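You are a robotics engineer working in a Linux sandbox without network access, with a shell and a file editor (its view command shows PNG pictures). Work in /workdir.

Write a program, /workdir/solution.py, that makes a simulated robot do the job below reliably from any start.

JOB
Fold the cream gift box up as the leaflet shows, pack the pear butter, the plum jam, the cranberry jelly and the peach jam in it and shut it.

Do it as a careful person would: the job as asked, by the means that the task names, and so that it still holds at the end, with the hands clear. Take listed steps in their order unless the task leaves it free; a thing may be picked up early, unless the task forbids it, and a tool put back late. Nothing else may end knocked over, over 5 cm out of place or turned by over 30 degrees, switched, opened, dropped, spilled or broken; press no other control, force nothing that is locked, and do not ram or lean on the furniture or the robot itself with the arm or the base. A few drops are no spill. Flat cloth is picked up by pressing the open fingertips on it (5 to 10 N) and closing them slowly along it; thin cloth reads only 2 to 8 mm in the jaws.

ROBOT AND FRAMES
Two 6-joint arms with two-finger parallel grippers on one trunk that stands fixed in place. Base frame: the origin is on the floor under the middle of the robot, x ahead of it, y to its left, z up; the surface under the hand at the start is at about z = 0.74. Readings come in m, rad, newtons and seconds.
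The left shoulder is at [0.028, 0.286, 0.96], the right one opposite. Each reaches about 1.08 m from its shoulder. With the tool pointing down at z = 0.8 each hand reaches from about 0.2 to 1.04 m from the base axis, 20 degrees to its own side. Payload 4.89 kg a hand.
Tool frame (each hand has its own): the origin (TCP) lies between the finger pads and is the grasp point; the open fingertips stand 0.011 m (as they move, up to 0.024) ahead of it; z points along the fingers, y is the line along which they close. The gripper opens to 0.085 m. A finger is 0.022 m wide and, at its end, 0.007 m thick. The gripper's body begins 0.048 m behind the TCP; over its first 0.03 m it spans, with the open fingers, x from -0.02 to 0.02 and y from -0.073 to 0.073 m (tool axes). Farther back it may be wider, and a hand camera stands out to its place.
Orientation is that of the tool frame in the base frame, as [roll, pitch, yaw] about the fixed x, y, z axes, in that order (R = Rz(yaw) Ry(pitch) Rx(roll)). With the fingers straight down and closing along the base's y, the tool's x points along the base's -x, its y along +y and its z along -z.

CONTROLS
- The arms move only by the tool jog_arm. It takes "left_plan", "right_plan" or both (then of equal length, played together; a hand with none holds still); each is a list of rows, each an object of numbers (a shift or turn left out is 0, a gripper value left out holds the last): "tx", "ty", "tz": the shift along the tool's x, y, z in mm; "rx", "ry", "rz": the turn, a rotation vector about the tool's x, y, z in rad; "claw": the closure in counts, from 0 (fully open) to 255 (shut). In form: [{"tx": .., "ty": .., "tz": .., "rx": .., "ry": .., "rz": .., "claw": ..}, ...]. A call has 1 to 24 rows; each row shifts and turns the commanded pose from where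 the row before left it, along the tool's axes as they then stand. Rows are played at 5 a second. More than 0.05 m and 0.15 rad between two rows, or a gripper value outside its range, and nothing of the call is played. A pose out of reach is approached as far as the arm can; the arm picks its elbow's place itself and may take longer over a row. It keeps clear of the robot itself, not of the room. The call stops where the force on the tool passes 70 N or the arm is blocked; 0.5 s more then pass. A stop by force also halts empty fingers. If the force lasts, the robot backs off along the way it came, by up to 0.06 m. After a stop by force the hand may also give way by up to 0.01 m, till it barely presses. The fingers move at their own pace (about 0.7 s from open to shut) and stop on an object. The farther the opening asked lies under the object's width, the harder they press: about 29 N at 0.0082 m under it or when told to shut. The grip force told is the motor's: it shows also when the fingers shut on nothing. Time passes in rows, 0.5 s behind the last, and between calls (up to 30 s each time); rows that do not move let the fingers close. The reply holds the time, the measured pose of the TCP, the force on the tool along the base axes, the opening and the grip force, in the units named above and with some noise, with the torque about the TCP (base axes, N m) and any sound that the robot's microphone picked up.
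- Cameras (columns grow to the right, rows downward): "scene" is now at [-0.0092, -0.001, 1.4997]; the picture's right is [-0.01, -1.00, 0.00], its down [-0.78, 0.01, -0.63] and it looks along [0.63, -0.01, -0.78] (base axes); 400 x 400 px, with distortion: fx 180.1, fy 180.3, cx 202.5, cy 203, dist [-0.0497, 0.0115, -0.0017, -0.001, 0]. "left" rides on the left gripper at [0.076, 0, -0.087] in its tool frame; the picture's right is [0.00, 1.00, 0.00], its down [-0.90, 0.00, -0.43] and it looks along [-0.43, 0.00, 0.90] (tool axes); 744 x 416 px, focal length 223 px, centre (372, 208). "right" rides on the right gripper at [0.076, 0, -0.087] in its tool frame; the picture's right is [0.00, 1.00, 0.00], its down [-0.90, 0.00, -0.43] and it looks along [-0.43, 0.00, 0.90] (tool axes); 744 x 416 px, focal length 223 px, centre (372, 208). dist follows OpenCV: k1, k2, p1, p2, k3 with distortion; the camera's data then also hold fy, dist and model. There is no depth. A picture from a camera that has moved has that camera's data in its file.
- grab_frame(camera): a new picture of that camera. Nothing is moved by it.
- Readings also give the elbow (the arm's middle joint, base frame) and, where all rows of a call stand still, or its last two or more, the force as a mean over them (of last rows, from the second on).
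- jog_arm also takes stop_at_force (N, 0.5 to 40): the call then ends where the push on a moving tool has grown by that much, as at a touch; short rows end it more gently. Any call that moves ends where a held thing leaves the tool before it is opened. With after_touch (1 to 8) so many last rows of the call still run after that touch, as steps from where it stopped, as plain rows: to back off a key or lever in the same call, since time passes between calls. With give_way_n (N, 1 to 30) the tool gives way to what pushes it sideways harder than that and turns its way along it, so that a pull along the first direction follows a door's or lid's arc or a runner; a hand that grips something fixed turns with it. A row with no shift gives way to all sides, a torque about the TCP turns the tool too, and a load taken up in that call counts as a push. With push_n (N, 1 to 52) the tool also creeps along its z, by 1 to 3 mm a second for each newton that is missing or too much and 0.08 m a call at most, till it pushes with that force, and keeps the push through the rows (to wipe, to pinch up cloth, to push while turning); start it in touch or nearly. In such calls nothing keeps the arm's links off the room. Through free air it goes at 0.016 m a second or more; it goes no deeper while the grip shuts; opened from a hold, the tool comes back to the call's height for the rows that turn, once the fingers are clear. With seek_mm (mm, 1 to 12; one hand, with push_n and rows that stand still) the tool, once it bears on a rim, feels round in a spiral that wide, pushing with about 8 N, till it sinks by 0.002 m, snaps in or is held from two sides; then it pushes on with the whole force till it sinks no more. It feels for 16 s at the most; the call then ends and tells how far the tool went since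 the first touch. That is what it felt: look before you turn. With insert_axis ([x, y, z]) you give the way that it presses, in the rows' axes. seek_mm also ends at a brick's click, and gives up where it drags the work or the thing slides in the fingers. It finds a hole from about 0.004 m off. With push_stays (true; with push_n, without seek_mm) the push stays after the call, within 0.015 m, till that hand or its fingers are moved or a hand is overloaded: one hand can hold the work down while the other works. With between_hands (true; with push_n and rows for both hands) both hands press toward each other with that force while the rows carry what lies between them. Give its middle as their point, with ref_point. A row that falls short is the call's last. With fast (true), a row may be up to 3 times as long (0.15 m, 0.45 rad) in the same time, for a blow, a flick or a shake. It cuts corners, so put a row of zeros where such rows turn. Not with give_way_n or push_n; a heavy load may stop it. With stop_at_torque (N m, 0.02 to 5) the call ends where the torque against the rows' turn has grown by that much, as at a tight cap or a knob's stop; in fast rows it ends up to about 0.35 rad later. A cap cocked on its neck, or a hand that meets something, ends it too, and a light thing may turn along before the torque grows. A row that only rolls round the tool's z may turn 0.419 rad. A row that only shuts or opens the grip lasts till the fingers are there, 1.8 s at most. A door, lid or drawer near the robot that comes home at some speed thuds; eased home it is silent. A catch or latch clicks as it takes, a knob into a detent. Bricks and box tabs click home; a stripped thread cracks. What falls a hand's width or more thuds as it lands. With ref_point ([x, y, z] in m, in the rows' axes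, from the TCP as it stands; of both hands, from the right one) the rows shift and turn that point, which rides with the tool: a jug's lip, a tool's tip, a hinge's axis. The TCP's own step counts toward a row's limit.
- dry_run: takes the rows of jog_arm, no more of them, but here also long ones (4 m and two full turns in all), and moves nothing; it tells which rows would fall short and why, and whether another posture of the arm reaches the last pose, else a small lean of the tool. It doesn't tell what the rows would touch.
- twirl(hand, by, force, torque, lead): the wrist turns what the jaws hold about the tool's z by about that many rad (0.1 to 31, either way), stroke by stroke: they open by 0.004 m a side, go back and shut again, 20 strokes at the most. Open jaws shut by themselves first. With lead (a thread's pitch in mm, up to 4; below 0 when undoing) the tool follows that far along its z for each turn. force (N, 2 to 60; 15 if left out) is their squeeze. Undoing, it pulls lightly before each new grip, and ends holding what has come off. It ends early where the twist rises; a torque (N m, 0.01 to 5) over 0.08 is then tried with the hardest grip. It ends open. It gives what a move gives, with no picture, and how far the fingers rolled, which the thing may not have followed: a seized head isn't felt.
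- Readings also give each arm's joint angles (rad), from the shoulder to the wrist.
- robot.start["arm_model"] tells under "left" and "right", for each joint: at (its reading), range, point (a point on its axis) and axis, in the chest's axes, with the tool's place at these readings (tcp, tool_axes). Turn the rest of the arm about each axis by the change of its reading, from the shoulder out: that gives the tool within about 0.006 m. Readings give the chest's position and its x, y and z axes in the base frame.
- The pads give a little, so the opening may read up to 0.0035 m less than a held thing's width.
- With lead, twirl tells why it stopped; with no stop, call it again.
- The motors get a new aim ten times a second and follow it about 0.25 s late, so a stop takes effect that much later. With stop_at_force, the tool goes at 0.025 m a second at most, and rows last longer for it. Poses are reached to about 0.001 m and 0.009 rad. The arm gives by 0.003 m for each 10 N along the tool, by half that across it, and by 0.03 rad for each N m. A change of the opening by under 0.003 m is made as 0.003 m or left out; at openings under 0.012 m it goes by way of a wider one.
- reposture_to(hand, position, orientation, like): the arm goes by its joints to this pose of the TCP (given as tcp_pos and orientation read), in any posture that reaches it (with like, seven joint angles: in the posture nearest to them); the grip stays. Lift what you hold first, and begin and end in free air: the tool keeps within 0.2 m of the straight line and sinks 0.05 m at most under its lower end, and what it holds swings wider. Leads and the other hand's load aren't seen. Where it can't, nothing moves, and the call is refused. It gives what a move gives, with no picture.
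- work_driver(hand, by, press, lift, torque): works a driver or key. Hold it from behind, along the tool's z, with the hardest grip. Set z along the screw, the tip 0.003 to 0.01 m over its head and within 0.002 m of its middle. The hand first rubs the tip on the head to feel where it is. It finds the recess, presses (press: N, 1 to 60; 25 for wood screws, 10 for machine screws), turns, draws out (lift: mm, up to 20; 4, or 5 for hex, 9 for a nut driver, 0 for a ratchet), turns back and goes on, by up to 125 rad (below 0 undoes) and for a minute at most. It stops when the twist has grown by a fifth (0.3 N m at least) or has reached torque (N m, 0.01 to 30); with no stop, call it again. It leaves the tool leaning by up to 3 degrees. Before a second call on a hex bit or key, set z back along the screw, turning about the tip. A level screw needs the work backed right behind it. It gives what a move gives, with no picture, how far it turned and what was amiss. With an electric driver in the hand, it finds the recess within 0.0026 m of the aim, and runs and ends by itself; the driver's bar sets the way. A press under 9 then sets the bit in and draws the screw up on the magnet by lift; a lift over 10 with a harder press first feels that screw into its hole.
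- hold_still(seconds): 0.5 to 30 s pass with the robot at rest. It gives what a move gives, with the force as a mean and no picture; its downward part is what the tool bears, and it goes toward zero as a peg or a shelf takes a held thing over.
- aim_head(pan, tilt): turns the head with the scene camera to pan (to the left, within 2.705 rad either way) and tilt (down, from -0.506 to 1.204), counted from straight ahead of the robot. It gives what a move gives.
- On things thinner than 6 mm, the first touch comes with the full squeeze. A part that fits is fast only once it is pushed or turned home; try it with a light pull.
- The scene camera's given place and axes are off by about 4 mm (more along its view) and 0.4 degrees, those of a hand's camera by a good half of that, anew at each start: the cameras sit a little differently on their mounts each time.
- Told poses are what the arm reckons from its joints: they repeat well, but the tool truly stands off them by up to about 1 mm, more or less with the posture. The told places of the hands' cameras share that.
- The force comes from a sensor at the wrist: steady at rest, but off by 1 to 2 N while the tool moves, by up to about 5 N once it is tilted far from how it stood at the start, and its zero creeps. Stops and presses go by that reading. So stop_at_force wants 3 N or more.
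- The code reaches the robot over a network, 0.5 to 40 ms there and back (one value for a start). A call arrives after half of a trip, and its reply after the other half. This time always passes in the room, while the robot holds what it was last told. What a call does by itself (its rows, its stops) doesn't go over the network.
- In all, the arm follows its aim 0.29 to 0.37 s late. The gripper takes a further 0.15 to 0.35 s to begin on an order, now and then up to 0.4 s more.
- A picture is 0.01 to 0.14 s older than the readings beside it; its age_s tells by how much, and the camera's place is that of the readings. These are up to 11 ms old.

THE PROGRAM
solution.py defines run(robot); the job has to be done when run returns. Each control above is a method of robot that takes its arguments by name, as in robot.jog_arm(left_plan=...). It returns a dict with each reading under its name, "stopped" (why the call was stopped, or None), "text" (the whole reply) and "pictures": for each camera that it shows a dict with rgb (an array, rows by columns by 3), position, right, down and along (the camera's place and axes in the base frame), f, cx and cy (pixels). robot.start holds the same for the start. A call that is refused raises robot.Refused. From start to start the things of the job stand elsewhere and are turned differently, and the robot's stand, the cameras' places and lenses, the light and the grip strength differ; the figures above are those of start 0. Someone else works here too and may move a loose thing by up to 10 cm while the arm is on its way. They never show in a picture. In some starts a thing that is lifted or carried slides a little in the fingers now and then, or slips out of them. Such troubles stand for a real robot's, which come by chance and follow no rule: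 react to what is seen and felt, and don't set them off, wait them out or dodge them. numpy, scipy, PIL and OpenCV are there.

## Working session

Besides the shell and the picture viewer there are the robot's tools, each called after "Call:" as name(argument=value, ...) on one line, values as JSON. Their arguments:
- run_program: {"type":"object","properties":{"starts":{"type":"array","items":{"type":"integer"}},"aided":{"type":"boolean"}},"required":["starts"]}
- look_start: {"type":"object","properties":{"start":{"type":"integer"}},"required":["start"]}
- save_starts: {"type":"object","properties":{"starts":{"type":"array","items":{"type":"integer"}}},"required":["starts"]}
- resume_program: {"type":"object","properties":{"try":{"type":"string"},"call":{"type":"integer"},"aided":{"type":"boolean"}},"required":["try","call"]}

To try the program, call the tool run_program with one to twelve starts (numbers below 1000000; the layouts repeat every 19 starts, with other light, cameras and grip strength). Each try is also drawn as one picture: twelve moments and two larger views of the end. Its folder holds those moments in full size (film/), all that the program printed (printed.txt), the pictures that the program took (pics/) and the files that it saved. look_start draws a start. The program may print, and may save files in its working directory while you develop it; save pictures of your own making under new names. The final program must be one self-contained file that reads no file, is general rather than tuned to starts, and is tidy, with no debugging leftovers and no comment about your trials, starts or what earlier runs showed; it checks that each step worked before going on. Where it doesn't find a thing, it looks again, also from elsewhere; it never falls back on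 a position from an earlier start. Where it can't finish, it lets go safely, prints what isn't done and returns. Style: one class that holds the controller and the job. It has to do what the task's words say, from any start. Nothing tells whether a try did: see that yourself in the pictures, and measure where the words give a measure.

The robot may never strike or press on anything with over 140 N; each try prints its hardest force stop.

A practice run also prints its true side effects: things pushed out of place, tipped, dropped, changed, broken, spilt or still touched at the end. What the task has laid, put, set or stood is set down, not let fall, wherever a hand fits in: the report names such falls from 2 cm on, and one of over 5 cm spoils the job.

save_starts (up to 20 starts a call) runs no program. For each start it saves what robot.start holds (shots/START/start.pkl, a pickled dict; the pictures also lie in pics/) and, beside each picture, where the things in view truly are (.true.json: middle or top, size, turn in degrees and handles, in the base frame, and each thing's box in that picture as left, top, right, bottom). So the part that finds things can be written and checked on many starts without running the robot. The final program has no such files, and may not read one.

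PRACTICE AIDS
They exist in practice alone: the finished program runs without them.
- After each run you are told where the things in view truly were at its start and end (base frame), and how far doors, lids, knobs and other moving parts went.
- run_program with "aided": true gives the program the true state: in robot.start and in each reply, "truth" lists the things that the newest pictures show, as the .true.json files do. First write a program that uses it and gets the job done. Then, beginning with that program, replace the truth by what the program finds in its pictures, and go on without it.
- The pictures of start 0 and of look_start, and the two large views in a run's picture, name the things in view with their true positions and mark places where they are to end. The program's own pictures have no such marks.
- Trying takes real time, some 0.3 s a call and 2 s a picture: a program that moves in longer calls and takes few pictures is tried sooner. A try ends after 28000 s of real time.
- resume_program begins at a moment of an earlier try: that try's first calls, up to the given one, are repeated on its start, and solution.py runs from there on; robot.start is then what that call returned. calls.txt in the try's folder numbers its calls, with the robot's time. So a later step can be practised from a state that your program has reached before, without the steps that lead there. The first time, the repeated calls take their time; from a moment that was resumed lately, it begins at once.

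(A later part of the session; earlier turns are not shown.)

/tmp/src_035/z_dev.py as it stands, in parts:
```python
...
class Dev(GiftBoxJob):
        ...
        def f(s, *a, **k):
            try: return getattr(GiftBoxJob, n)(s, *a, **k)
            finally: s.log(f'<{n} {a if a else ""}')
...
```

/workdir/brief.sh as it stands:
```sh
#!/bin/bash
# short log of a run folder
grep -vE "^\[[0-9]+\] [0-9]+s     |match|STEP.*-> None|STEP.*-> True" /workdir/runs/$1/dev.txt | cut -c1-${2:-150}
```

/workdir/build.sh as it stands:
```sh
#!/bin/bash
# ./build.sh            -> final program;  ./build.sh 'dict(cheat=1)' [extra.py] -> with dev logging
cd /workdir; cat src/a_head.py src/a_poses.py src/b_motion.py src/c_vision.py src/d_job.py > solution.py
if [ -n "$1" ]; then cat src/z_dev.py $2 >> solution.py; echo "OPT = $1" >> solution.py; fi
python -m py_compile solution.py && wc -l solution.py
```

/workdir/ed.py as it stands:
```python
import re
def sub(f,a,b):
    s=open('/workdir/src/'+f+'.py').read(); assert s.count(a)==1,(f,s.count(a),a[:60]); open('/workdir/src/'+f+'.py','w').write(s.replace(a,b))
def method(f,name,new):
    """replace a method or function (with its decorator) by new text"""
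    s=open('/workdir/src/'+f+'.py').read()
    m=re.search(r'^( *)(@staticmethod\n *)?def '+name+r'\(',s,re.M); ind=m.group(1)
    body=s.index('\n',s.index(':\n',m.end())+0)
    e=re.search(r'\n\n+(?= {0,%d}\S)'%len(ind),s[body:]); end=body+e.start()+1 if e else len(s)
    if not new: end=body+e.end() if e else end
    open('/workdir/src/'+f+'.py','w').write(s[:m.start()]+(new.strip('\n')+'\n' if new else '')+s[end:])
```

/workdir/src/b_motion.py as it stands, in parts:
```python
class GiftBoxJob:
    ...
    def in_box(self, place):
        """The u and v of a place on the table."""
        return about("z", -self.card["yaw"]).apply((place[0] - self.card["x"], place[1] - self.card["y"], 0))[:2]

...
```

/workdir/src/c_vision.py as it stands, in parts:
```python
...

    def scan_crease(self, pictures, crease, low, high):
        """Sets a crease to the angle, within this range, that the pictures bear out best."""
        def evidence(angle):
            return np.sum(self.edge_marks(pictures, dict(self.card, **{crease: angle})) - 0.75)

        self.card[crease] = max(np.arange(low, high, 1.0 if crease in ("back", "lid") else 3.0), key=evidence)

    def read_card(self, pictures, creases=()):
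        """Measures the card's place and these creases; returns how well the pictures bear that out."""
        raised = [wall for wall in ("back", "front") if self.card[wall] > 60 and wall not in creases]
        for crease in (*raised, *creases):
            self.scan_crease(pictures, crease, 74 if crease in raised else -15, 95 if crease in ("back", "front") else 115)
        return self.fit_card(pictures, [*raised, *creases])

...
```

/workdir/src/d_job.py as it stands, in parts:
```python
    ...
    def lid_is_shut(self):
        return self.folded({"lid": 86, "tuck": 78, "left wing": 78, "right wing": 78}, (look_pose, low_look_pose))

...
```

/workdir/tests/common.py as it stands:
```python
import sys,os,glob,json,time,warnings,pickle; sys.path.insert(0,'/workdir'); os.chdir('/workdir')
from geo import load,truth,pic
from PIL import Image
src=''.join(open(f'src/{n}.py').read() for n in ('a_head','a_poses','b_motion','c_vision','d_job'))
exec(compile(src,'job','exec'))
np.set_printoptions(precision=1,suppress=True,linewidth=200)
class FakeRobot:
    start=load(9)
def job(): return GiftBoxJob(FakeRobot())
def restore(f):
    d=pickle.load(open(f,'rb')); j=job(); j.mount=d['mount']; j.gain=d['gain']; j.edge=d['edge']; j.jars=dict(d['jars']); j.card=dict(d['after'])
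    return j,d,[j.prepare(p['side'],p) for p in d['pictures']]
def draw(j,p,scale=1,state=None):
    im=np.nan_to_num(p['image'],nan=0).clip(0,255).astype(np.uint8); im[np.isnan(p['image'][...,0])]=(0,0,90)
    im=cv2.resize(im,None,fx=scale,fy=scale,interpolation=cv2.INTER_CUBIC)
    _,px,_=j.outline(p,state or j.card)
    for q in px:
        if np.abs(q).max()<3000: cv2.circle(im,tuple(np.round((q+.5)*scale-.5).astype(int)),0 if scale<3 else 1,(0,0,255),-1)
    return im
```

```bash
cd /workdir; cp -r src src_040; for s in 7 11; do echo == $s; ./brief.sh 040_start$s 150 | grep -v RESYNC | tail -22; done; grep -hE "heard" runs/040_*/dev.txt | sort | cut -d']' -f2 | sort | uniq -c
```

```text
== 7
[273] 595s LOOK 0.93 at 701 4 -88.5 moved 0.5 B=91(90) F=89(89) |  | box [-0.6 -1.5] -0.5
[277] 602s JARS True pear [635. 314.] e[1.  0.5] score [0.36] |  | box [-0.6 -1.5] -0.5
[292] 626s LOOK 0.93 at 701 5 -88.4 moved 0.0 B=91(90) F=89(89) |  | box [-0.5 -1.5] -0.6
[293] 630s INBOX True pear [726.  35.] e[0.7 1.2] uv [-30.  26.] |  | box [-0.5 -1.5] -0.6
[296] 632s JARS True plum [714. 290.] e[0.5 0.5] score [0.4] |  | box [-0.5 -1.5] -0.6
[311] 657s LOOK 0.93 at 701 4 -88.5 moved 0.4 B=91(90) F=89(89) |  | box [-0.6 -1.9] -0.5
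[312] 661s INBOX True plum [680.  34.] e[1.1 0.9] uv [-30. -20.] |  | box [-0.6 -1.9] -0.5
[315] 664s JARS True cran [ 688. -348.] e[3.  1.5] score [0.39] |  | box [-0.6 -1.9] -0.5
[330] 689s LOOK 0.93 at 701 4 -88.5 moved 0.2 B=91(90) F=89(89) |  | box [-0.6 -2.1] -0.5
[331] 693s INBOX True cran [724. -23.] e[-0.1  1.1] uv [28. 22.] |  | box [-0.6 -2.1] -0.5
[334] 696s JARS True peac [ 662. -424.] e[2.  0.5] score [0.48] |  | box [-0.6 -2.1] -0.5
  [340] STOP stopped in row 7 (right hand): the held thing left the tool; the commanded pose 
[340] TROUBLE RuntimeError('a jar slipped out of the fingers')
[350] 718s LOOK 0.93 at 701 4 -88.5 moved 0.4 B=91(90) F=89(89) |  | box [-0.6 -1.8] -0.5
[351] 722s INBOX False peac [ 662. -424.] e[  1.  -41.5] uv [426.8 -50.2] |  | box [-0.6 -1.8] -0.5
[358] 728s JARS True peac [ 663. -381.] e[2. 1.] score  |  | box [-0.6 -1.8] -0.5
[358] 728s STEP from 346: jar_is_packed ('peach jam',) -> False |  | box [-0.6 -1.8] -0.5
[361] 733s JARS True peac [ 664. -381.] e[2.5 1. ] score [0.49] |  | box [-0.6 -1.8] -0.5
[376] 760s LOOK 0.92 at 701 5 -88.5 moved 0.2 B=91(90) F=89(89) |  | box [-0.5 -1.6] -0.5
[377] 764s INBOX True peac [681. -24.] e[1.3 0. ] uv [ 28. -20.] |  | box [-0.5 -1.6] -0.5
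[392] 796s LOOK 0.96 at 696 4 -88.2 moved 4.4 T=58(59) B=88(91) F=93(89) |  | box [-0.5  2.8] -0.8
[421] 870s LOOK 0.93 at 693 4 -87.3 moved 3.0 L=113(91) T=125(89) lw=119(89) rw=118(88) B=89(91) F=93(89) |  | box [-1.   1.8] -0.7
== 11
[282] 626s LOOK 0.92 at 701 9 -89.8 moved 2.0 B=91(90) F=88(89) |  | box [-1.2 -2. ] -0.2
[286] 633s JARS True pear [669. 370.] e[-1.  0.] score [0.25] |  | box [-1.2 -2. ] -0.2
[301] 659s LOOK 0.93 at 700 9 -89.8 moved 0.8 B=91(90) F=89(89) |  | box [-1.1 -1.2] -0.2
[302] 663s INBOX True pear [728.  39.] e[0.1 1.1] uv [-30.  28.] |  | box [-1.1 -1.2] -0.2
[305] 666s JARS True plum [591. 319.] e[-1.  0.] score [0.29] |  | box [-1.1 -1.2] -0.2
  [311] STOP stopped in row 9 (left hand): the held thing left the tool; the commanded pose i
[311] TROUBLE RuntimeError('a jar slipped out of the fingers')
[321] 690s LOOK 0.93 at 701 9 -90.0 moved 0.8 B=91(90) F=89(89) |  | box [-1. -2.] -0.0
[322] 694s INBOX False plum [591. 319.] e[-60.  79.] uv [-310. -110.] |  | box [-1. -2.] -0.0
[329] 701s JARS True plum [650. 237.] e[-1. -3.] cran [ 656. -423.] e[-1. -1.] peac [ 692. -294.] e[0. 0.] score  |  | box [-1. -2.] -0.0
[329] 701s STEP from 317: jar_is_packed ('plum jam',) -> False |  | box [-1. -2.] -0.0
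[332] 706s JARS True plum [650. 240.] e[-1.  -0.5] score [0.33] |  | box [-1. -2.] -0.0
[347] 732s LOOK 0.92 at 700 9 -89.8 moved 0.7 B=92(90) F=89(89) |  | box [-1.2 -1.3] -0.2
[348] 736s INBOX True plum [684.  37.] e[ 1.2 -0.2] uv [-28. -16.] |  | box [-1.2 -1.3] -0.2
[351] 740s JARS True cran [ 660. -420.] e[2.5 1.5] score [0.35] |  | box [-1.2 -1.3] -0.2
[366] 766s LOOK 0.94 at 700 9 -89.8 moved 0.7 B=91(90) F=90(89) |  | box [-1.1 -0.6] -0.2
[367] 770s INBOX True cran [720. -19.] e[-1.3 -0. ] uv [28. 20.] |  | box [-1.1 -0.6] -0.2
[370] 774s JARS True peac [ 694. -294.] e[2.5 0. ] score [0.39] |  | box [-1.1 -0.6] -0.2
[385] 799s LOOK 0.93 at 700 9 -89.7 moved 0.3 B=92(90) F=89(89) |  | box [-1.  -0.9] -0.3
[386] 803s INBOX True peac [680. -19.] e[3.  0.9] uv [ 28. -20.] |  | box [-1.  -0.9] -0.3
[401] 836s LOOK 0.96 at 697 9 -89.6 moved 3.3 T=59(59) B=89(90) F=93(89) |  | box [-0.4  2.4] -0.4
[430] 911s LOOK 0.92 at 698 8 -89.8 moved 1.5 L=111(91) T=124(89) lw=118(89) rw=119(88) B=91(91) F=91(89) |  | box [-0.3 -0.8] -0.2
      8  heard: click, click
```

View /workdir/runs/040_start7/film.png

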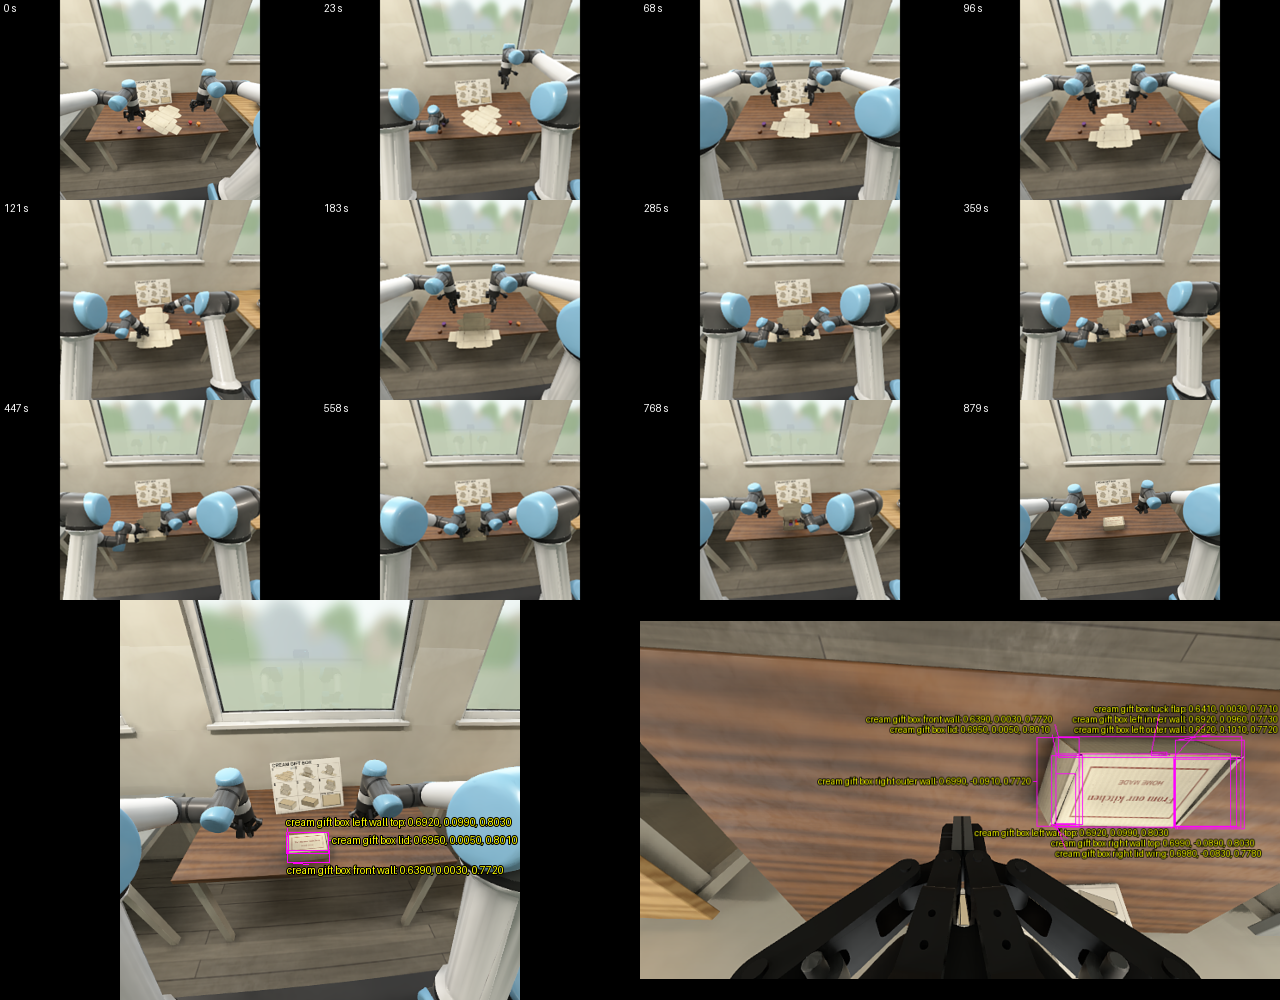

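```bash
cd /workdir; cat > /tmp/e.py <<'E'
import sys; sys.path.insert(0,'/workdir')
from ed import *
sub('c_vision','74 if crease in raised else -15, 95 if crease in ("back", "front") else 115)','74 if crease in raised else -15)')
sub('c_vision','def scan_crease(self, pictures, crease, low, high):','def scan_crease(self, pictures, crease, low):')
sub('c_vision','"""Sets a crease to the angle, within this range, that the pictures bear out best."""','"""Sets a crease to the angle, from this one up to square, that the pictures bear out best."""')
sub('c_vision','np.arange(low, high, 1.0 if crease in ("back", "lid") else 3.0)','np.arange(92, low, -1.0 if crease in ("back", "lid") else -3.0)')
E
python /tmp/e.py; cd tests; cat > t_look.py <<'E'
from common import *
from multiprocessing import Pool
def abbr(n): return {'front': 'F', 'back': 'B', 'lid': 'L', 'tuck': 'T'}.get(n) or ''.join(w[0] for w in n.split())
def one(f):
    j,d,ps=restore(f); j.card=dict(d['before']); exp=d['expected']; t=d['true']
    r=j.read_card(ps,exp); names=list(dict.fromkeys([*exp,'back','front']))
    bad=r<0.87 or max(abs(j.card[n]-t[n]) for n in names)>3.5 or np.abs(j.in_box((t['x'],t['y']))).max()>3
    return bad,f"{f[5:]} {r:.2f} box {j.in_box((t['x'],t['y']))} {t['yaw']-j.card['yaw']:.1f} "+' '.join(f"{abbr(n)}={j.card[n]:.0f}({t[n]:.0f})" for n in names)
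if __name__=='__main__':
    fs=[f for a in sys.argv[1:] for f in sorted(glob.glob('runs/'+a+('' if a.endswith('pkl') else '/*_look.pkl')))]
    R=Pool(2).map(one,fs)
    for b,o in R:
        if b or len(fs)<9: print(o)
    print(len(R),'looks',sum(b for b,_ in R),'odd')
E
time python t_look.py '040_*' '039_start5'
```

```text
040_start11/430_look.pkl 0.92 box [ 0.4 -1. ] -0.3 L=89(91) T=78(89) lw=92(89) rw=92(88) B=92(91) F=89(89)
040_start12/378_look.pkl 0.96 box [-0.5  2.6] -0.6 T=59(58) B=89(90) F=93(89)
040_start12/407_look.pkl 0.91 box [ 0.9 -1.1] -0.4 L=89(91) T=82(89) lw=94(89) rw=77(88) B=92(91) F=86(89)
040_start13/393_look.pkl 0.96 box [0.8 2.2] -0.4 T=59(59) B=88(90) F=93(89)
040_start13/422_look.pkl 0.92 box [ 0.6 -1.9] 0.2 L=89(91) T=80(89) lw=92(89) rw=92(88) B=92(91) F=87(89)
040_start7/392_look.pkl 0.96 box [-0.5  2.8] -0.8 T=58(59) B=88(91) F=93(89)
040_start7/421_look.pkl 0.90 box [-1.   1.7] -0.8 L=92(91) T=82(89) lw=92(89) rw=92(88) B=89(91) F=90(89)
80 looks 7 odd
real	0m40.576s
user	1m10.459s
sys	0m0.295s
```

```bash
cd /workdir; sed -i 's/{"lid": 86, "tuck": 78, "left wing": 78, "right wing": 78}/{"lid": 86, "tuck": 70, "left wing": 70, "right wing": 70}/' src/d_job.py; ./build.sh 'dict()'
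```

```text
1329 solution.py
```

Call:
run_program(starts=[14,15,16,17,18,19,20,21], aided=true)

```text
start 14: the program ran to its end; ended at 898 s after 422 calls; force stops 0; side effects: none; picture: runs/041_start14/film.png
truly, at the start (base frame, m): cream gift box middle [0.672, -0.027, 0.741], turned -108.0 degrees; pear butter middle [0.577, 0.205, 0.758], turned -163.0 degrees; cream gift box inside top [0.676, -0.028, 0.742], turned -108.0 degrees; plum jam middle [0.828, 0.226, 0.758], turned -96.0 degrees; cranberry jelly middle [0.721, -0.275, 0.758], turned 35.0 degrees; peach jam middle [0.915, -0.321, 0.758], turned 136.0 degrees; cream gift box right inner wall middle [0.612, -0.211, 0.741], turned to 0.0 degrees (shut 90.0, open 0.0); cream gift box right wall top middle [0.622, -0.179, 0.741], turned to 0.0 degrees (shut 90.0, open 0.0); cream gift box right outer wall middle [0.633, -0.148, 0.741], turned to -0.0 degrees (shut 90.0, open 0.0); cream gift box right back ear middle [0.717, -0.166, 0.741], turned to 0.0 degrees (shut 90.0, open 0.0); cream gift box left inner wall middle [0.732, 0.157, 0.741], turned to 0.0 degrees (shut 90.0, open 0.0); cream gift box right lid wing middle [0.803, -0.186, 0.741], turned to 0.0 degrees (shut 90.0, open 0.0); cream gift box right front ear middle [0.554, -0.113, 0.741], turned to -0.0 degrees (shut 90.0, open 0.0); cream gift box left wall top middle [0.722, 0.125, 0.741], turned to 0.0 degrees (shut 90.0, open 0.0); cream gift box left front ear middle [0.628, 0.112, 0.741], turned to -0.0 degrees (shut 90.0, open 0.0); cream gift box left outer wall middle [0.712, 0.094, 0.741], turned to -0.0 degrees (shut 90.0, open 0.0)
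truly, at the end (base frame, m): cream gift box left wall top middle [0.696, 0.095, 0.803], turned to 88.6 degrees (shut 90.0, open 0.0); cream gift box right wall top middle [0.701, -0.092, 0.803], turned to 89.2 degrees (shut 90.0, open 0.0); cream gift box left outer wall middle [0.696, 0.097, 0.772], turned to 89.6 degrees (shut 90.0, open 0.0); cream gift box right outer wall middle [0.701, -0.095, 0.772], turned to 89.6 degrees (shut 90.0, open 0.0); cream gift box right lid wing middle [0.701, -0.087, 0.778], turned to 88.3 degrees (shut 90.0, open 0.0); cream gift box left inner wall middle [0.696, 0.092, 0.773], turned to 90.8 degrees (shut 90.0, open 0.0); cream gift box right inner wall middle [0.701, -0.09, 0.773], turned to 90.9 degrees (shut 90.0, open 0.0); cream gift box lid middle [0.699, 0.001, 0.801], turned to 90.9 degrees (shut 90.0, open 0.0); cream gift box front wall middle [0.642, 0.0, 0.772], turned to 89.2 degrees (shut 90.0, open 0.0); cream gift box tuck flap middle [0.644, 0.0, 0.771], turned to 88.7 degrees (shut 90.0, open 0.0); cream gift box back wall middle [0.754, 0.003, 0.772], turned to 91.2 degrees (shut 90.0, open 0.0)
truly, parts that move: cream gift box right inner wall turns from 90 (shut) to 0 (open) degrees: 0 at the start, 0 to 94.2 on the way, 90.9 at the end; cream gift box right wall top turns from 90 (shut) to 0 (open) degrees: 0 at the start, 0 to 103.4 on the way, 89.2 at the end; cream gift box right outer wall turns from 90 (shut) to 0 (open) degrees: -0 at the start, -0.1 to 90.4 on the way, 89.6 at the end; cream gift box right back ear turns from 90 (shut) to 0 (open) degrees: 0 at the start, -27.6 to 148.9 on the way, 89.5 at the end; cream gift box left inner wall turns from 90 (shut) to 0 (open) degrees: 0 at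 the start, 0 to 94.1 on the way, 90.8 at the end; cream gift box right lid wing turns from 90 (shut) to 0 (open) degrees: 0 at the start, -0.1 to 94.1 on the way, 88.3 at the end; cream gift box right front ear turns from 90 (shut) to 0 (open) degrees: -0 at the start, -27.7 to 151.5 on the way, 89.5 at the end; cream gift box left wall top turns from 90 (shut) to 0 (open) degrees: 0 at the start, -0.9 to 103.8 on the way, 88.6 at the end
The box is folded, packed and shut.

start 15: the program ran to its end; ended at 877 s after 402 calls; force stops 0; side effects: none; picture: runs/041_start15/film.png
truly, at the start (base frame, m): cream gift box middle [0.692, 0.137, 0.741], turned -79.0 degrees; pear butter middle [0.59, 0.495, 0.758], turned -23.0 degrees; cream gift box inside top [0.696, 0.138, 0.742], turned -79.0 degrees; plum jam middle [0.713, 0.383, 0.758], turned -5.0 degrees; cranberry jelly middle [0.745, -0.168, 0.758], turned -39.0 degrees; peach jam middle [0.657, -0.279, 0.758], turned 96.0 degrees; cream gift box left front ear middle [0.585, 0.236, 0.741], turned to -0.0 degrees (shut 90.0, open 0.0); cream gift box left inner wall middle [0.654, 0.327, 0.741], turned to 0.0 degrees (shut 90.0, open 0.0); cream gift box left wall top middle [0.661, 0.294, 0.741], turned to 0.0 degrees (shut 90.0, open 0.0); cream gift box left outer wall middle [0.667, 0.262, 0.741], turned to -0.0 degrees (shut 90.0, open 0.0); cream gift box front wall middle [0.607, 0.12, 0.741], turned to 0.0 degrees (shut 90.0, open 0.0); cream gift box left back ear middle [0.753, 0.27, 0.741], turned to 0.0 degrees (shut 90.0, open 0.0); cream gift box right inner wall middle [0.73, -0.052, 0.741], turned to 0.0 degrees (shut 90.0, open 0.0); cream gift box right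 front ear middle [0.631, 0.005, 0.741], turned to -0.0 degrees (shut 90.0, open 0.0); cream gift box right wall top middle [0.723, -0.02, 0.741], turned to 0.0 degrees (shut 90.0, open 0.0); cream gift box right outer wall middle [0.717, 0.013, 0.741], turned to -0.0 degrees (shut 90.0, open 0.0)
truly, at the end (base frame, m): cream gift box left wall top middle [0.692, 0.098, 0.803], turned to 87.7 degrees (shut 90.0, open 0.0); cream gift box right wall top middle [0.695, -0.09, 0.803], turned to 88.6 degrees (shut 90.0, open 0.0); cream gift box left outer wall middle [0.692, 0.1, 0.772], turned to 89.6 degrees (shut 90.0, open 0.0); cream gift box right outer wall middle [0.695, -0.092, 0.772], turned to 89.6 degrees (shut 90.0, open 0.0); cream gift box right lid wing middle [0.695, -0.084, 0.778], turned to 88.3 degrees (shut 90.0, open 0.0); cream gift box left inner wall middle [0.692, 0.095, 0.773], turned to 91.8 degrees (shut 90.0, open 0.0); cream gift box right inner wall middle [0.695, -0.087, 0.773], turned to 91.5 degrees (shut 90.0, open 0.0); cream gift box lid middle [0.693, 0.004, 0.801], turned to 90.9 degrees (shut 90.0, open 0.0); cream gift box front wall middle [0.637, 0.003, 0.772], turned to 89.1 degrees (shut 90.0, open 0.0); cream gift box tuck flap middle [0.639, 0.003, 0.771], turned to 88.7 degrees (shut 90.0, open 0.0); cream gift box back wall middle [0.749, 0.005, 0.772], turned to 91.2 degrees (shut 90.0, open 0.0)
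truly, parts that move: cream gift box left front ear turns from 90 (shut) to 0 (open) degrees: -0 at the start, -27.3 to 149.5 on the way, 89.5 at the end; cream gift box left inner wall turns from 90 (shut) to 0 (open) degrees: 0 at the start, 0 to 94.7 on the way, 91.8 at the end; cream gift box left wall top turns from 90 (shut) to 0 (open) degrees: 0 at the start, -0.9 to 104.2 on the way, 87.7 at the end; cream gift box left outer wall turns from 90 (shut) to 0 (open) degrees: -0 at the start, -0.1 to 90.4 on the way, 89.6 at the end; cream gift box front wall turns from 90 (shut) to 0 (open) degrees: 0 at the start, 0 to 148.8 on the way, 89.1 at the end; cream gift box left back ear turns from 90 (shut) to 0 (open) degrees: 0 at the start, -29.2 to 156.2 on the way, 89.5 at the end; cream gift box right inner wall turns from 90 (shut) to 0 (open) degrees: 0 at the start, 0 to 95.2 on the way, 91.5 at the end; cream gift box right front ear turns from 90 (shut) to 0 (open) degrees: -0 at the start, -27.3 to 150.8 on the way, 89.5 at the end
The box is folded, packed and shut.

start 16: the program ran to its end; ended at 873 s after 398 calls; force stops 0; side effects: none; picture: runs/041_start16/film.png
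truly, at the start (base frame, m): cream gift box middle [0.754, -0.113, 0.741], turned -87.0 degrees; pear butter middle [0.89, 0.276, 0.758], turned -72.0 degrees; cream gift box inside top [0.758, -0.113, 0.742], turned -87.0 degrees; plum jam middle [0.903, 0.106, 0.758], turned 113.0 degrees; cranberry jelly middle [0.645, -0.498, 0.758], turned 175.0 degrees; peach jam middle [0.634, -0.407, 0.758], turned -24.0 degrees; cream gift box right inner wall middle [0.764, -0.306, 0.741], turned to 0.0 degrees (shut 90.0, open 0.0); cream gift box right front ear middle [0.675, -0.235, 0.741], turned to -0.0 degrees (shut 90.0, open 0.0); cream gift box right wall top middle [0.762, -0.273, 0.741], turned to 0.0 degrees (shut 90.0, open 0.0); cream gift box right outer wall middle [0.76, -0.24, 0.741], turned to -0.0 degrees (shut 90.0, open 0.0); cream gift box right back ear middle [0.845, -0.227, 0.741], turned to 0.0 degrees (shut 90.0, open 0.0); cream gift box front wall middle [0.668, -0.117, 0.741], turned to 0.0 degrees (shut 90.0, open 0.0)
truly, at the end (base frame, m): cream gift box left wall top middle [0.696, 0.093, 0.803], turned to 88.8 degrees (shut 90.0, open 0.0); cream gift box right wall top middle [0.698, -0.094, 0.803], turned to 89.2 degrees (shut 90.0, open 0.0); cream gift box left outer wall middle [0.696, 0.095, 0.772], turned to 89.6 degrees (shut 90.0, open 0.0); cream gift box right outer wall middle [0.698, -0.097, 0.772], turned to 89.6 degrees (shut 90.0, open 0.0); cream gift box right lid wing middle [0.697, -0.089, 0.778], turned to 88.3 degrees (shut 90.0, open 0.0); cream gift box left inner wall middle [0.696, 0.09, 0.773], turned to 90.5 degrees (shut 90.0, open 0.0); cream gift box right inner wall middle [0.698, -0.092, 0.773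], turned to 90.8 degrees (shut 90.0, open 0.0); cream gift box lid middle [0.697, -0.001, 0.801], turned to 90.9 degrees (shut 90.0, open 0.0); cream gift box front wall middle [0.64, -0.001, 0.772], turned to 89.2 degrees (shut 90.0, open 0.0); cream gift box back wall middle [0.752, 0.0, 0.772], turned to 91.2 degrees (shut 90.0, open 0.0)
truly, parts that move: cream gift box right inner wall turns from 90 (shut) to 0 (open) degrees: 0 at the start, 0 to 102.6 on the way, 90.8 at the end; cream gift box right front ear turns from 90 (shut) to 0 (open) degrees: -0 at the start, -27.7 to 150.6 on the way, 89.5 at the end; cream gift box right wall top turns from 90 (shut) to 0 (open) degrees: 0 at the start, 0 to 103.6 on the way, 89.2 at the end; cream gift box right outer wall turns from 90 (shut) to 0 (open) degrees: -0 at the start, -0.1 to 90.4 on the way, 89.6 at the end; cream gift box right back ear turns from 90 (shut) to 0 (open) degrees: 0 at the start, -29.8 to 150.5 on the way, 89.5 at the end; cream gift box front wall turns from 90 (shut) to 0 (open) degrees: 0 at the start, 0 to 149.4 on the way, 89.2 at the end; cream gift box left inner wall turns from 90 (shut) to 0 (open) degrees: 0 at the start, 0 to 105.2 on the way, 90.5 at the end; cream gift box back wall turns from 90 (shut) to 0 (open) degrees: -0 at the start, -0.9 to 153 on the way, 91.2 at the end
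The box is folded, packed and shut.

start 17: the program ran to its end; ended at 887 s after 420 calls; force stops 0; side effects: none; picture: runs/041_start17/film.png
truly, at the start (base frame, m): cream gift box middle [0.685, 0.05, 0.741], turned -64.0 degrees; pear butter middle [0.63, 0.294, 0.758], turned -106.0 degrees; cream gift box inside top [0.689, 0.051, 0.742], turned -64.0 degrees; plum jam middle [0.705, 0.399, 0.758], turned -147.0 degrees; cranberry jelly middle [0.618, -0.222, 0.758], turned -13.0 degrees; peach jam middle [0.813, -0.204, 0.758], turned 145.0 degrees; cream gift box right front ear middle [0.66, -0.094, 0.741], turned to -0.0 degrees (shut 90.0, open 0.0); cream gift box right inner wall middle [0.77, -0.124, 0.741], turned to 0.0 degrees (shut 90.0, open 0.0); cream gift box right wall top middle [0.755, -0.095, 0.741], turned to 0.0 degrees (shut 90.0, open 0.0); cream gift box right outer wall middle [0.741, -0.065, 0.741], turned to -0.0 degrees (shut 90.0, open 0.0); cream gift box left inner wall middle [0.601, 0.223, 0.741], turned to 0.0 degrees (shut 90.0, open 0.0); cream gift box left back ear middle [0.71, 0.193, 0.741], turned to 0.0 degrees (shut 90.0, open 0.0); cream gift box left wall top middle [0.615, 0.194, 0.741], turned to 0.0 degrees (shut 90.0, open 0.0); cream gift box left lid wing middle [0.793, 0.225, 0.741], turned to 0.0 degrees (shut 90.0, open 0.0); cream gift box left outer wall middle [0.63, 0.164, 0.741], turned to -0.0 degrees (shut 90.0, open 0.0); cream gift box front wall middle [0.607, 0.012, 0.741], turned to 0.0 degrees (shut 90.0, open 0.0)
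truly, at the end (base frame, m): cream gift box right wall top middle [0.699, -0.085, 0.803], turned to 88.9 degrees (shut 90.0, open 0.0); cream gift box left wall top middle [0.697, 0.102, 0.803], turned to 88.5 degrees (shut 90.0, open 0.0); cream gift box right outer wall middle [0.699, -0.088, 0.772], turned to 89.6 degrees (shut 90.0, open 0.0); cream gift box left outer wall middle [0.697, 0.104, 0.772], turned to 89.6 degrees (shut 90.0, open 0.0); cream gift box right lid wing middle [0.699, -0.08, 0.778], turned to 88.4 degrees (shut 90.0, open 0.0); cream gift box right inner wall middle [0.699, -0.083, 0.773], turned to 91.1 degrees (shut 90.0, open 0.0); cream gift box left inner wall middle [0.697, 0.099, 0.773], turned to 90.9 degrees (shut 90.0, open 0.0); cream gift box lid middle [0.698, 0.008, 0.801], turned to 90.9 degrees (shut 90.0, open 0.0); cream gift box front wall middle [0.642, 0.008, 0.772], turned to 89.2 degrees (shut 90.0, open 0.0); cream gift box tuck flap middle [0.644, 0.008, 0.771], turned to 88.7 degrees (shut 90.0, open 0.0); cream gift box back wall middle [0.753, 0.009, 0.772], turned to 91.2 degrees (shut 90.0, open 0.0)
truly, parts that move: cream gift box right front ear turns from 90 (shut) to 0 (open) degrees: -0 at the start, -27.7 to 152.9 on the way, 89.5 at the end; cream gift box right inner wall turns from 90 (shut) to 0 (open) degrees: 0 at the start, -0.1 to 100.2 on the way, 91.1 at the end; cream gift box right wall top turns from 90 (shut) to 0 (open) degrees: 0 at the start, 0 to 104 on the way, 88.9 at the end; cream gift box right outer wall turns from 90 (shut) to 0 (open) degrees: -0 at the start, -0.1 to 90.4 on the way, 89.6 at the end; cream gift box left inner wall turns from 90 (shut) to 0 (open) degrees: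 0 at the start, 0 to 107.7 on the way, 90.9 at the end; cream gift box left back ear turns from 90 (shut) to 0 (open) degrees: 0 at the start, -27.6 to 153.5 on the way, 89.5 at the end; cream gift box left wall top turns from 90 (shut) to 0 (open) degrees: 0 at the start, -0.9 to 104 on the way, 88.5 at the end; cream gift box left lid wing turns from 90 (shut) to 0 (open) degrees: 0 at the start, 0 to 93.9 on the way, 89 at the end
The box is folded, packed and shut.

start 18: the program ran to its end; ended at 864 s after 384 calls; force stops 0; side effects: none; picture: runs/041_start18/film.png
truly, at the start (base frame, m): cream gift box middle [0.639, 0.035, 0.741], turned -100.0 degrees; pear butter middle [0.647, 0.288, 0.758], turned -4.0 degrees; cream gift box inside top [0.643, 0.034, 0.742], turned -100.0 degrees; plum jam middle [0.764, 0.208, 0.758], turned 176.0 degrees; cranberry jelly middle [0.692, -0.392, 0.758], turned -83.0 degrees; peach jam middle [0.603, -0.295, 0.758], turned 54.0 degrees; cream gift box right inner wall middle [0.606, -0.156, 0.741], turned to 0.0 degrees (shut 90.0, open 0.0); cream gift box right wall top middle [0.611, -0.123, 0.741], turned to 0.0 degrees (shut 90.0, open 0.0); cream gift box right outer wall middle [0.617, -0.091, 0.741], turned to -0.0 degrees (shut 90.0, open 0.0); cream gift box right back ear middle [0.703, -0.097, 0.741], turned to 0.0 degrees (shut 90.0, open 0.0); cream gift box left inner wall middle [0.673, 0.225, 0.741], turned to 0.0 degrees (shut 90.0, open 0.0); cream gift box right front ear middle [0.535, -0.067, 0.741], turned to -0.0 degrees (shut 90.0, open 0.0); cream gift box left wall top middle [0.667, 0.192, 0.741], turned to 0.0 degrees (shut 90.0, open 0.0); cream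 gift box right lid wing middle [0.792, -0.105, 0.741], turned to 0.0 degrees (shut 90.0, open 0.0); cream gift box left outer wall middle [0.661, 0.16, 0.741], turned to -0.0 degrees (shut 90.0, open 0.0); cream gift box left front ear middle [0.576, 0.166, 0.741], turned to -0.0 degrees (shut 90.0, open 0.0)
truly, at the end (base frame, m): cream gift box left wall top middle [0.699, 0.1, 0.803], turned to 88.6 degrees (shut 90.0, open 0.0); cream gift box right wall top middle [0.696, -0.088, 0.803], turned to 88.4 degrees (shut 90.0, open 0.0); cream gift box left outer wall middle [0.699, 0.102, 0.772], turned to 89.6 degrees (shut 90.0, open 0.0); cream gift box right outer wall middle [0.696, -0.09, 0.772], turned to 89.6 degrees (shut 90.0, open 0.0); cream gift box right lid wing middle [0.696, -0.082, 0.778], turned to 88.4 degrees (shut 90.0, open 0.0); cream gift box right inner wall middle [0.696, -0.085, 0.773], turned to 91.6 degrees (shut 90.0, open 0.0); cream gift box left inner wall middle [0.699, 0.097, 0.773], turned to 90.8 degrees (shut 90.0, open 0.0); cream gift box lid middle [0.698, 0.006, 0.801], turned to 90.9 degrees (shut 90.0, open 0.0); cream gift box front wall middle [0.641, 0.007, 0.772], turned to 89.2 degrees (shut 90.0, open 0.0); cream gift box tuck flap middle [0.643, 0.007, 0.771], turned to 88.7 degrees (shut 90.0, open 0.0); cream gift box back wall middle [0.753, 0.005, 0.772], turned to 91.2 degrees (shut 90.0, open 0.0)
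truly, parts that move: cream gift box right inner wall turns from 90 (shut) to 0 (open) degrees: 0 at the start, 0 to 93.7 on the way, 91.6 at the end; cream gift box right wall top turns from 90 (shut) to 0 (open) degrees: 0 at the start, 0 to 103.7 on the way, 88.4 at the end; cream gift box right outer wall turns from 90 (shut) to 0 (open) degrees: -0 at the start, -0.1 to 90.4 on the way, 89.6 at the end; cream gift box right back ear turns from 90 (shut) to 0 (open) degrees: 0 at the start, -27.6 to 150.6 on the way, 89.5 at the end; cream gift box left inner wall turns from 90 (shut) to 0 (open) degrees: 0 at the start, 0 to 103.7 on the way, 90.8 at the end; cream gift box right front ear turns from 90 (shut) to 0 (open) degrees: -0 at the start, -27.7 to 150.5 on the way, 89.5 at the end; cream gift box left wall top turns from 90 (shut) to 0 (open) degrees: 0 at the start, -0.9 to 103.9 on the way, 88.6 at the end; cream gift box right lid wing turns from 90 (shut) to 0 (open) degrees: 0 at the start, 0 to 93.6 on the way, 88.4 at the end
The box is folded, packed and shut.

start 19: the program ran to its end; ended at 100 s after 72 calls; force stops 0; side effects: none; picture: runs/041_start19/film.png
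truly, at the start (base frame, m): cream gift box middle [0.728, -0.051, 0.741], turned -121.0 degrees; pear butter middle [0.838, 0.172, 0.758], turned -126.0 degrees; cream gift box inside top [0.732, -0.053, 0.742], turned -121.0 degrees; plum jam middle [0.696, 0.325, 0.758], turned 133.0 degrees; cranberry jelly middle [0.625, -0.306, 0.758], turned 127.0 degrees; peach jam middle [0.842, -0.298, 0.758], turned -54.0 degrees; cream gift box left front ear middle [0.717, 0.094, 0.741], turned to -0.0 degrees (shut 90.0, open 0.0); cream gift box front wall middle [0.654, -0.006, 0.741], turned to 0.0 degrees (shut 90.0, open 0.0); cream gift box left wall top middle [0.812, 0.086, 0.741], turned to 0.0 degrees (shut 90.0, open 0.0); cream gift box left outer wall middle [0.794, 0.058, 0.741], turned to -0.0 degrees (shut 90.0, open 0.0); cream gift box left inner wall middle [0.829, 0.114, 0.741], turned to 0.0 degrees (shut 90.0, open 0.0); cream gift box right inner wall middle [0.628, -0.216, 0.741], turned to 0.0 degrees (shut 90.0, open 0.0); cream gift box right wall top middle [0.645, -0.188, 0.741], turned to 0.0 degrees (shut 90.0, open 0.0); cream gift box right back ear middle [0.74, -0.196, 0.741], turned to 0.0 degrees (shut 90.0, open 0.0); cream gift box right outer wall middle [0.662, -0.159, 0.741], turned to -0.0 degrees (shut 90.0, open 0.0); cream gift box right lid wing middle [0.819, -0.236, 0.741], turned to 0.0 degrees (shut 90.0, open 0.0)
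truly, at the end (base frame, m): cream gift box middle [0.728, -0.051, 0.741], turned -121.0 degrees; pear butter middle [0.835, 0.29, 0.758], turned -126.0 degrees; cream gift box inside top [0.732, -0.053, 0.742], turned -121.0 degrees; plum jam middle [0.696, 0.325, 0.758], turned 133.0 degrees; cranberry jelly middle [0.625, -0.306, 0.758], turned 127.0 degrees; peach jam middle [0.842, -0.298, 0.758], turned -54.0 degrees; cream gift box right back ear middle [0.74, -0.196, 0.741], turned to 0.0 degrees (shut 90.0, open 0.0); cream gift box right lid wing middle [0.819, -0.236, 0.741], turned to 0.0 degrees (shut 90.0, open 0.0); cream gift box right wall top middle [0.645, -0.188, 0.741], turned to 0.0 degrees (shut 90.0, open 0.0); cream gift box right inner wall middle [0.628, -0.216, 0.741], turned to 0.0 degrees (shut 90.0, open 0.0); cream gift box right outer wall middle [0.662, -0.159, 0.741], turned to -0.0 degrees (shut 90.0, open 0.0); cream gift box left front ear middle [0.717, 0.094, 0.741], turned to -0.0 degrees (shut 90.0, open 0.0); cream gift box left inner wall middle [0.829, 0.114, 0.741], turned to 0.0 degrees (shut 90.0, open 0.0); cream gift box back wall middle [0.803, -0.096, 0.741], turned to -0.0 degrees (shut 90.0, open 0.0); cream gift box lid middle [0.876, -0.141, 0.741], turned to -0.0 degrees (shut 90.0, open 0.0); cream gift box left wall top middle [0.812, 0.086, 0.741], turned to 0.0 degrees (shut 90.0, open 0.0)
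truly, parts that move: cream gift box left front ear turns from 90 (shut) to 0 (open) degrees: -0 at the start, -0 to -0 on the way, -0 at the end; cream gift box front wall turns from 90 (shut) to 0 (open) degrees: 0 at the start, 0 to 0 on the way, 0 at the end; cream gift box left wall top turns from 90 (shut) to 0 (open) degrees: 0 at the start, 0 to 0 on the way, 0 at the end; cream gift box left outer wall turns from 90 (shut) to 0 (open) degrees: -0 at the start, -0 to -0 on the way, -0 at the end; cream gift box left inner wall turns from 90 (shut) to 0 (open) degrees: 0 at the start, 0 to 0 on the way, 0 at the end; cream gift box right inner wall turns from 90 (shut) to 0 (open) degrees: 0 at the start, 0 to 0 on the way, 0 at the end; cream gift box right wall top turns from 90 (shut) to 0 (open) degrees: 0 at the start, 0 to 0 on the way, 0 at the end; cream gift box right back ear turns from 90 (shut) to 0 (open) degrees: 0 at the start, 0 to 0 on the way, 0 at the end
Trouble: the cranberry jelly was not gripped.
Trouble: the cranberry jelly was not gripped.
Trouble: the cranberry jelly was not gripped.
Trouble: the cranberry jelly was not gripped.
Not done: clear the jars off the work place; lay the blank at the table's edge; fold the back wall; fold the front wall; fold the right ears; crease the right wall's top; lock the right wall; fold the left ears; crease the left wall's top; lock the left wall; slide the box back from the edge; pack the pear butter; pack the plum jam; pack the cranberry jelly; pack the peach jam; fold the tuck flap; shut the lid.

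start 20: the program ran to its end; ended at 849 s after 393 calls; force stops 0; side effects: none; picture: runs/041_start20/film.png
truly, at the start (base frame, m): cream gift box middle [0.708, 0.053, 0.741], turned -80.0 degrees; pear butter middle [0.731, 0.348, 0.758], turned -56.0 degrees; cream gift box inside top [0.712, 0.054, 0.742], turned -80.0 degrees; plum jam middle [0.61, 0.31, 0.758], turned 92.0 degrees; cranberry jelly middle [0.829, -0.287, 0.758], turned 157.0 degrees; peach jam middle [0.721, -0.34, 0.758], turned 164.0 degrees; cream gift box left front ear middle [0.603, 0.154, 0.741], turned to -0.0 degrees (shut 90.0, open 0.0); cream gift box left inner wall middle [0.674, 0.243, 0.741], turned to 0.0 degrees (shut 90.0, open 0.0); cream gift box left wall top middle [0.68, 0.211, 0.741], turned to 0.0 degrees (shut 90.0, open 0.0); cream gift box right front ear middle [0.645, -0.078, 0.741], turned to -0.0 degrees (shut 90.0, open 0.0); cream gift box left outer wall middle [0.686, 0.178, 0.741], turned to -0.0 degrees (shut 90.0, open 0.0); cream gift box right inner wall middle [0.743, -0.137, 0.741], turned to 0.0 degrees (shut 90.0, open 0.0); cream gift box right wall top middle [0.737, -0.104, 0.741], turned to 0.0 degrees (shut 90.0, open 0.0); cream gift box front wall middle [0.623, 0.038, 0.741], turned to 0.0 degrees (shut 90.0, open 0.0); cream gift box right outer wall middle [0.731, -0.072, 0.741], turned to -0.0 degrees (shut 90.0, open 0.0); cream gift box left back ear middle [0.771, 0.185, 0.741], turned to 0.0 degrees (shut 90.0, open 0.0)
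truly, at the end (base frame, m): cream gift box right wall top middle [0.698, -0.087, 0.803], turned to 87.9 degrees (shut 90.0, open 0.0); cream gift box left wall top middle [0.696, 0.1, 0.803], turned to 88.2 degrees (shut 90.0, open 0.0); cream gift box right outer wall middle [0.698, -0.09, 0.772], turned to 89.6 degrees (shut 90.0, open 0.0); cream gift box left outer wall middle [0.696, 0.102, 0.772], turned to 89.6 degrees (shut 90.0, open 0.0); cream gift box right lid wing middle [0.698, -0.082, 0.778], turned to 88.4 degrees (shut 90.0, open 0.0); cream gift box right inner wall middle [0.698, -0.085, 0.773], turned to 92.1 degrees (shut 90.0, open 0.0); cream gift box left inner wall middle [0.696, 0.097, 0.773], turned to 91.3 degrees (shut 90.0, open 0.0); cream gift box lid middle [0.697, 0.006, 0.801], turned to 90.9 degrees (shut 90.0, open 0.0); cream gift box front wall middle [0.641, 0.006, 0.772], turned to 89.2 degrees (shut 90.0, open 0.0); cream gift box tuck flap middle [0.643, 0.006, 0.771], turned to 88.7 degrees (shut 90.0, open 0.0)
truly, parts that move: cream gift box left front ear turns from 90 (shut) to 0 (open) degrees: -0 at the start, -24.2 to 152.3 on the way, 89.5 at the end; cream gift box left inner wall turns from 90 (shut) to 0 (open) degrees: 0 at the start, 0 to 99.1 on the way, 91.3 at the end; cream gift box left wall top turns from 90 (shut) to 0 (open) degrees: 0 at the start, -0.9 to 103.6 on the way, 88.2 at the end; cream gift box right front ear turns from 90 (shut) to 0 (open) degrees: -0 at the start, -24.2 to 152.4 on the way, 89.5 at the end; cream gift box left outer wall turns from 90 (shut) to 0 (open) degrees: -0 at the start, -0.1 to 90.4 on the way, 89.6 at the end; cream gift box right inner wall turns from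 90 (shut) to 0 (open) degrees: 0 at the start, 0 to 93 on the way, 92.1 at the end; cream gift box right wall top turns from 90 (shut) to 0 (open) degrees: 0 at the start, 0 to 103.4 on the way, 87.9 at the end; cream gift box front wall turns from 90 (shut) to 0 (open) degrees: 0 at the start, 0 to 147.8 on the way, 89.2 at the end
The box is folded, packed and shut.

start 21: the program ran to its end; ended at 853 s after 389 calls; force stops 0; side effects: none; picture: runs/041_start21/film.png
truly, at the start (base frame, m): cream gift box middle [0.747, -0.149, 0.741], turned -69.0 degrees; pear butter middle [0.764, 0.345, 0.758], turned 136.0 degrees; cream gift box inside top [0.751, -0.147, 0.742], turned -69.0 degrees; plum jam middle [0.977, 0.115, 0.758], turned 137.0 degrees; cranberry jelly middle [0.637, -0.413, 0.758], turned -81.0 degrees; peach jam middle [0.764, -0.446, 0.758], turned -71.0 degrees; cream gift box right front ear middle [0.709, -0.289, 0.741], turned to -0.0 degrees (shut 90.0, open 0.0); cream gift box left inner wall middle [0.679, 0.032, 0.741], turned to 0.0 degrees (shut 90.0, open 0.0); cream gift box front wall middle [0.666, -0.179, 0.741], turned to 0.0 degrees (shut 90.0, open 0.0); cream gift box left wall top middle [0.691, 0.001, 0.741], turned to 0.0 degrees (shut 90.0, open 0.0); cream gift box right outer wall middle [0.792, -0.268, 0.741], turned to -0.0 degrees (shut 90.0, open 0.0); cream gift box right wall top middle [0.803, -0.299, 0.741], turned to 0.0 degrees (shut 90.0, open 0.0); cream gift box right inner wall middle [0.815, -0.33, 0.741], turned to 0.0 degrees (shut 90.0, open 0.0); cream gift box left outer wall middle [0.702, -0.03, 0.741], turned to -0.0 degrees (shut 90.0, open 0.0); cream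 gift box left back ear middle [0.785, -0.008, 0.741], turned to 0.0 degrees (shut 90.0, open 0.0); cream gift box left front ear middle [0.626, -0.068, 0.741], turned to -0.0 degrees (shut 90.0, open 0.0)
truly, at the end (base frame, m): cream gift box right wall top middle [0.704, -0.093, 0.803], turned to 88.1 degrees (shut 90.0, open 0.0); cream gift box left wall top middle [0.701, 0.095, 0.803], turned to 87.7 degrees (shut 90.0, open 0.0); cream gift box right outer wall middle [0.704, -0.095, 0.772], turned to 89.6 degrees (shut 90.0, open 0.0); cream gift box left outer wall middle [0.701, 0.097, 0.772], turned to 89.6 degrees (shut 90.0, open 0.0); cream gift box right lid wing middle [0.703, -0.087, 0.778], turned to 88.3 degrees (shut 90.0, open 0.0); cream gift box right inner wall middle [0.704, -0.09, 0.773], turned to 91.9 degrees (shut 90.0, open 0.0); cream gift box left inner wall middle [0.701, 0.092, 0.773], turned to 91.9 degrees (shut 90.0, open 0.0); cream gift box lid middle [0.702, 0.001, 0.801], turned to 91.0 degrees (shut 90.0, open 0.0); cream gift box front wall middle [0.646, 0.0, 0.772], turned to 89.2 degrees (shut 90.0, open 0.0); cream gift box tuck flap middle [0.648, 0.0, 0.771], turned to 88.6 degrees (shut 90.0, open 0.0); cream gift box back wall middle [0.758, 0.002, 0.772], turned to 91.2 degrees (shut 90.0, open 0.0)
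truly, parts that move: cream gift box right front ear turns from 90 (shut) to 0 (open) degrees: -0 at the start, -27.7 to 149.8 on the way, 89.5 at the end; cream gift box left inner wall turns from 90 (shut) to 0 (open) degrees: 0 at the start, 0 to 94.2 on the way, 91.9 at the end; cream gift box front wall turns from 90 (shut) to 0 (open) degrees: 0 at the start, 0 to 149.1 on the way, 89.2 at the end; cream gift box left wall top turns from 90 (shut) to 0 (open) degrees: 0 at the start, -0.9 to 103.8 on the way, 87.7 at the end; cream gift box right outer wall turns from 90 (shut) to 0 (open) degrees: -0 at the start, -0.1 to 90.4 on the way, 89.6 at the end; cream gift box right wall top turns from 90 (shut) to 0 (open) degrees: 0 at the start, 0 to 103.7 on the way, 88.1 at the end; cream gift box right inner wall turns from 90 (shut) to 0 (open) degrees: 0 at the start, 0 to 105.8 on the way, 91.9 at the end; cream gift box left outer wall turns from 90 (shut) to 0 (open) degrees: -0 at the start, -0.1 to 90.4 on the way, 89.6 at the end
The box is folded, packed and shut.
```

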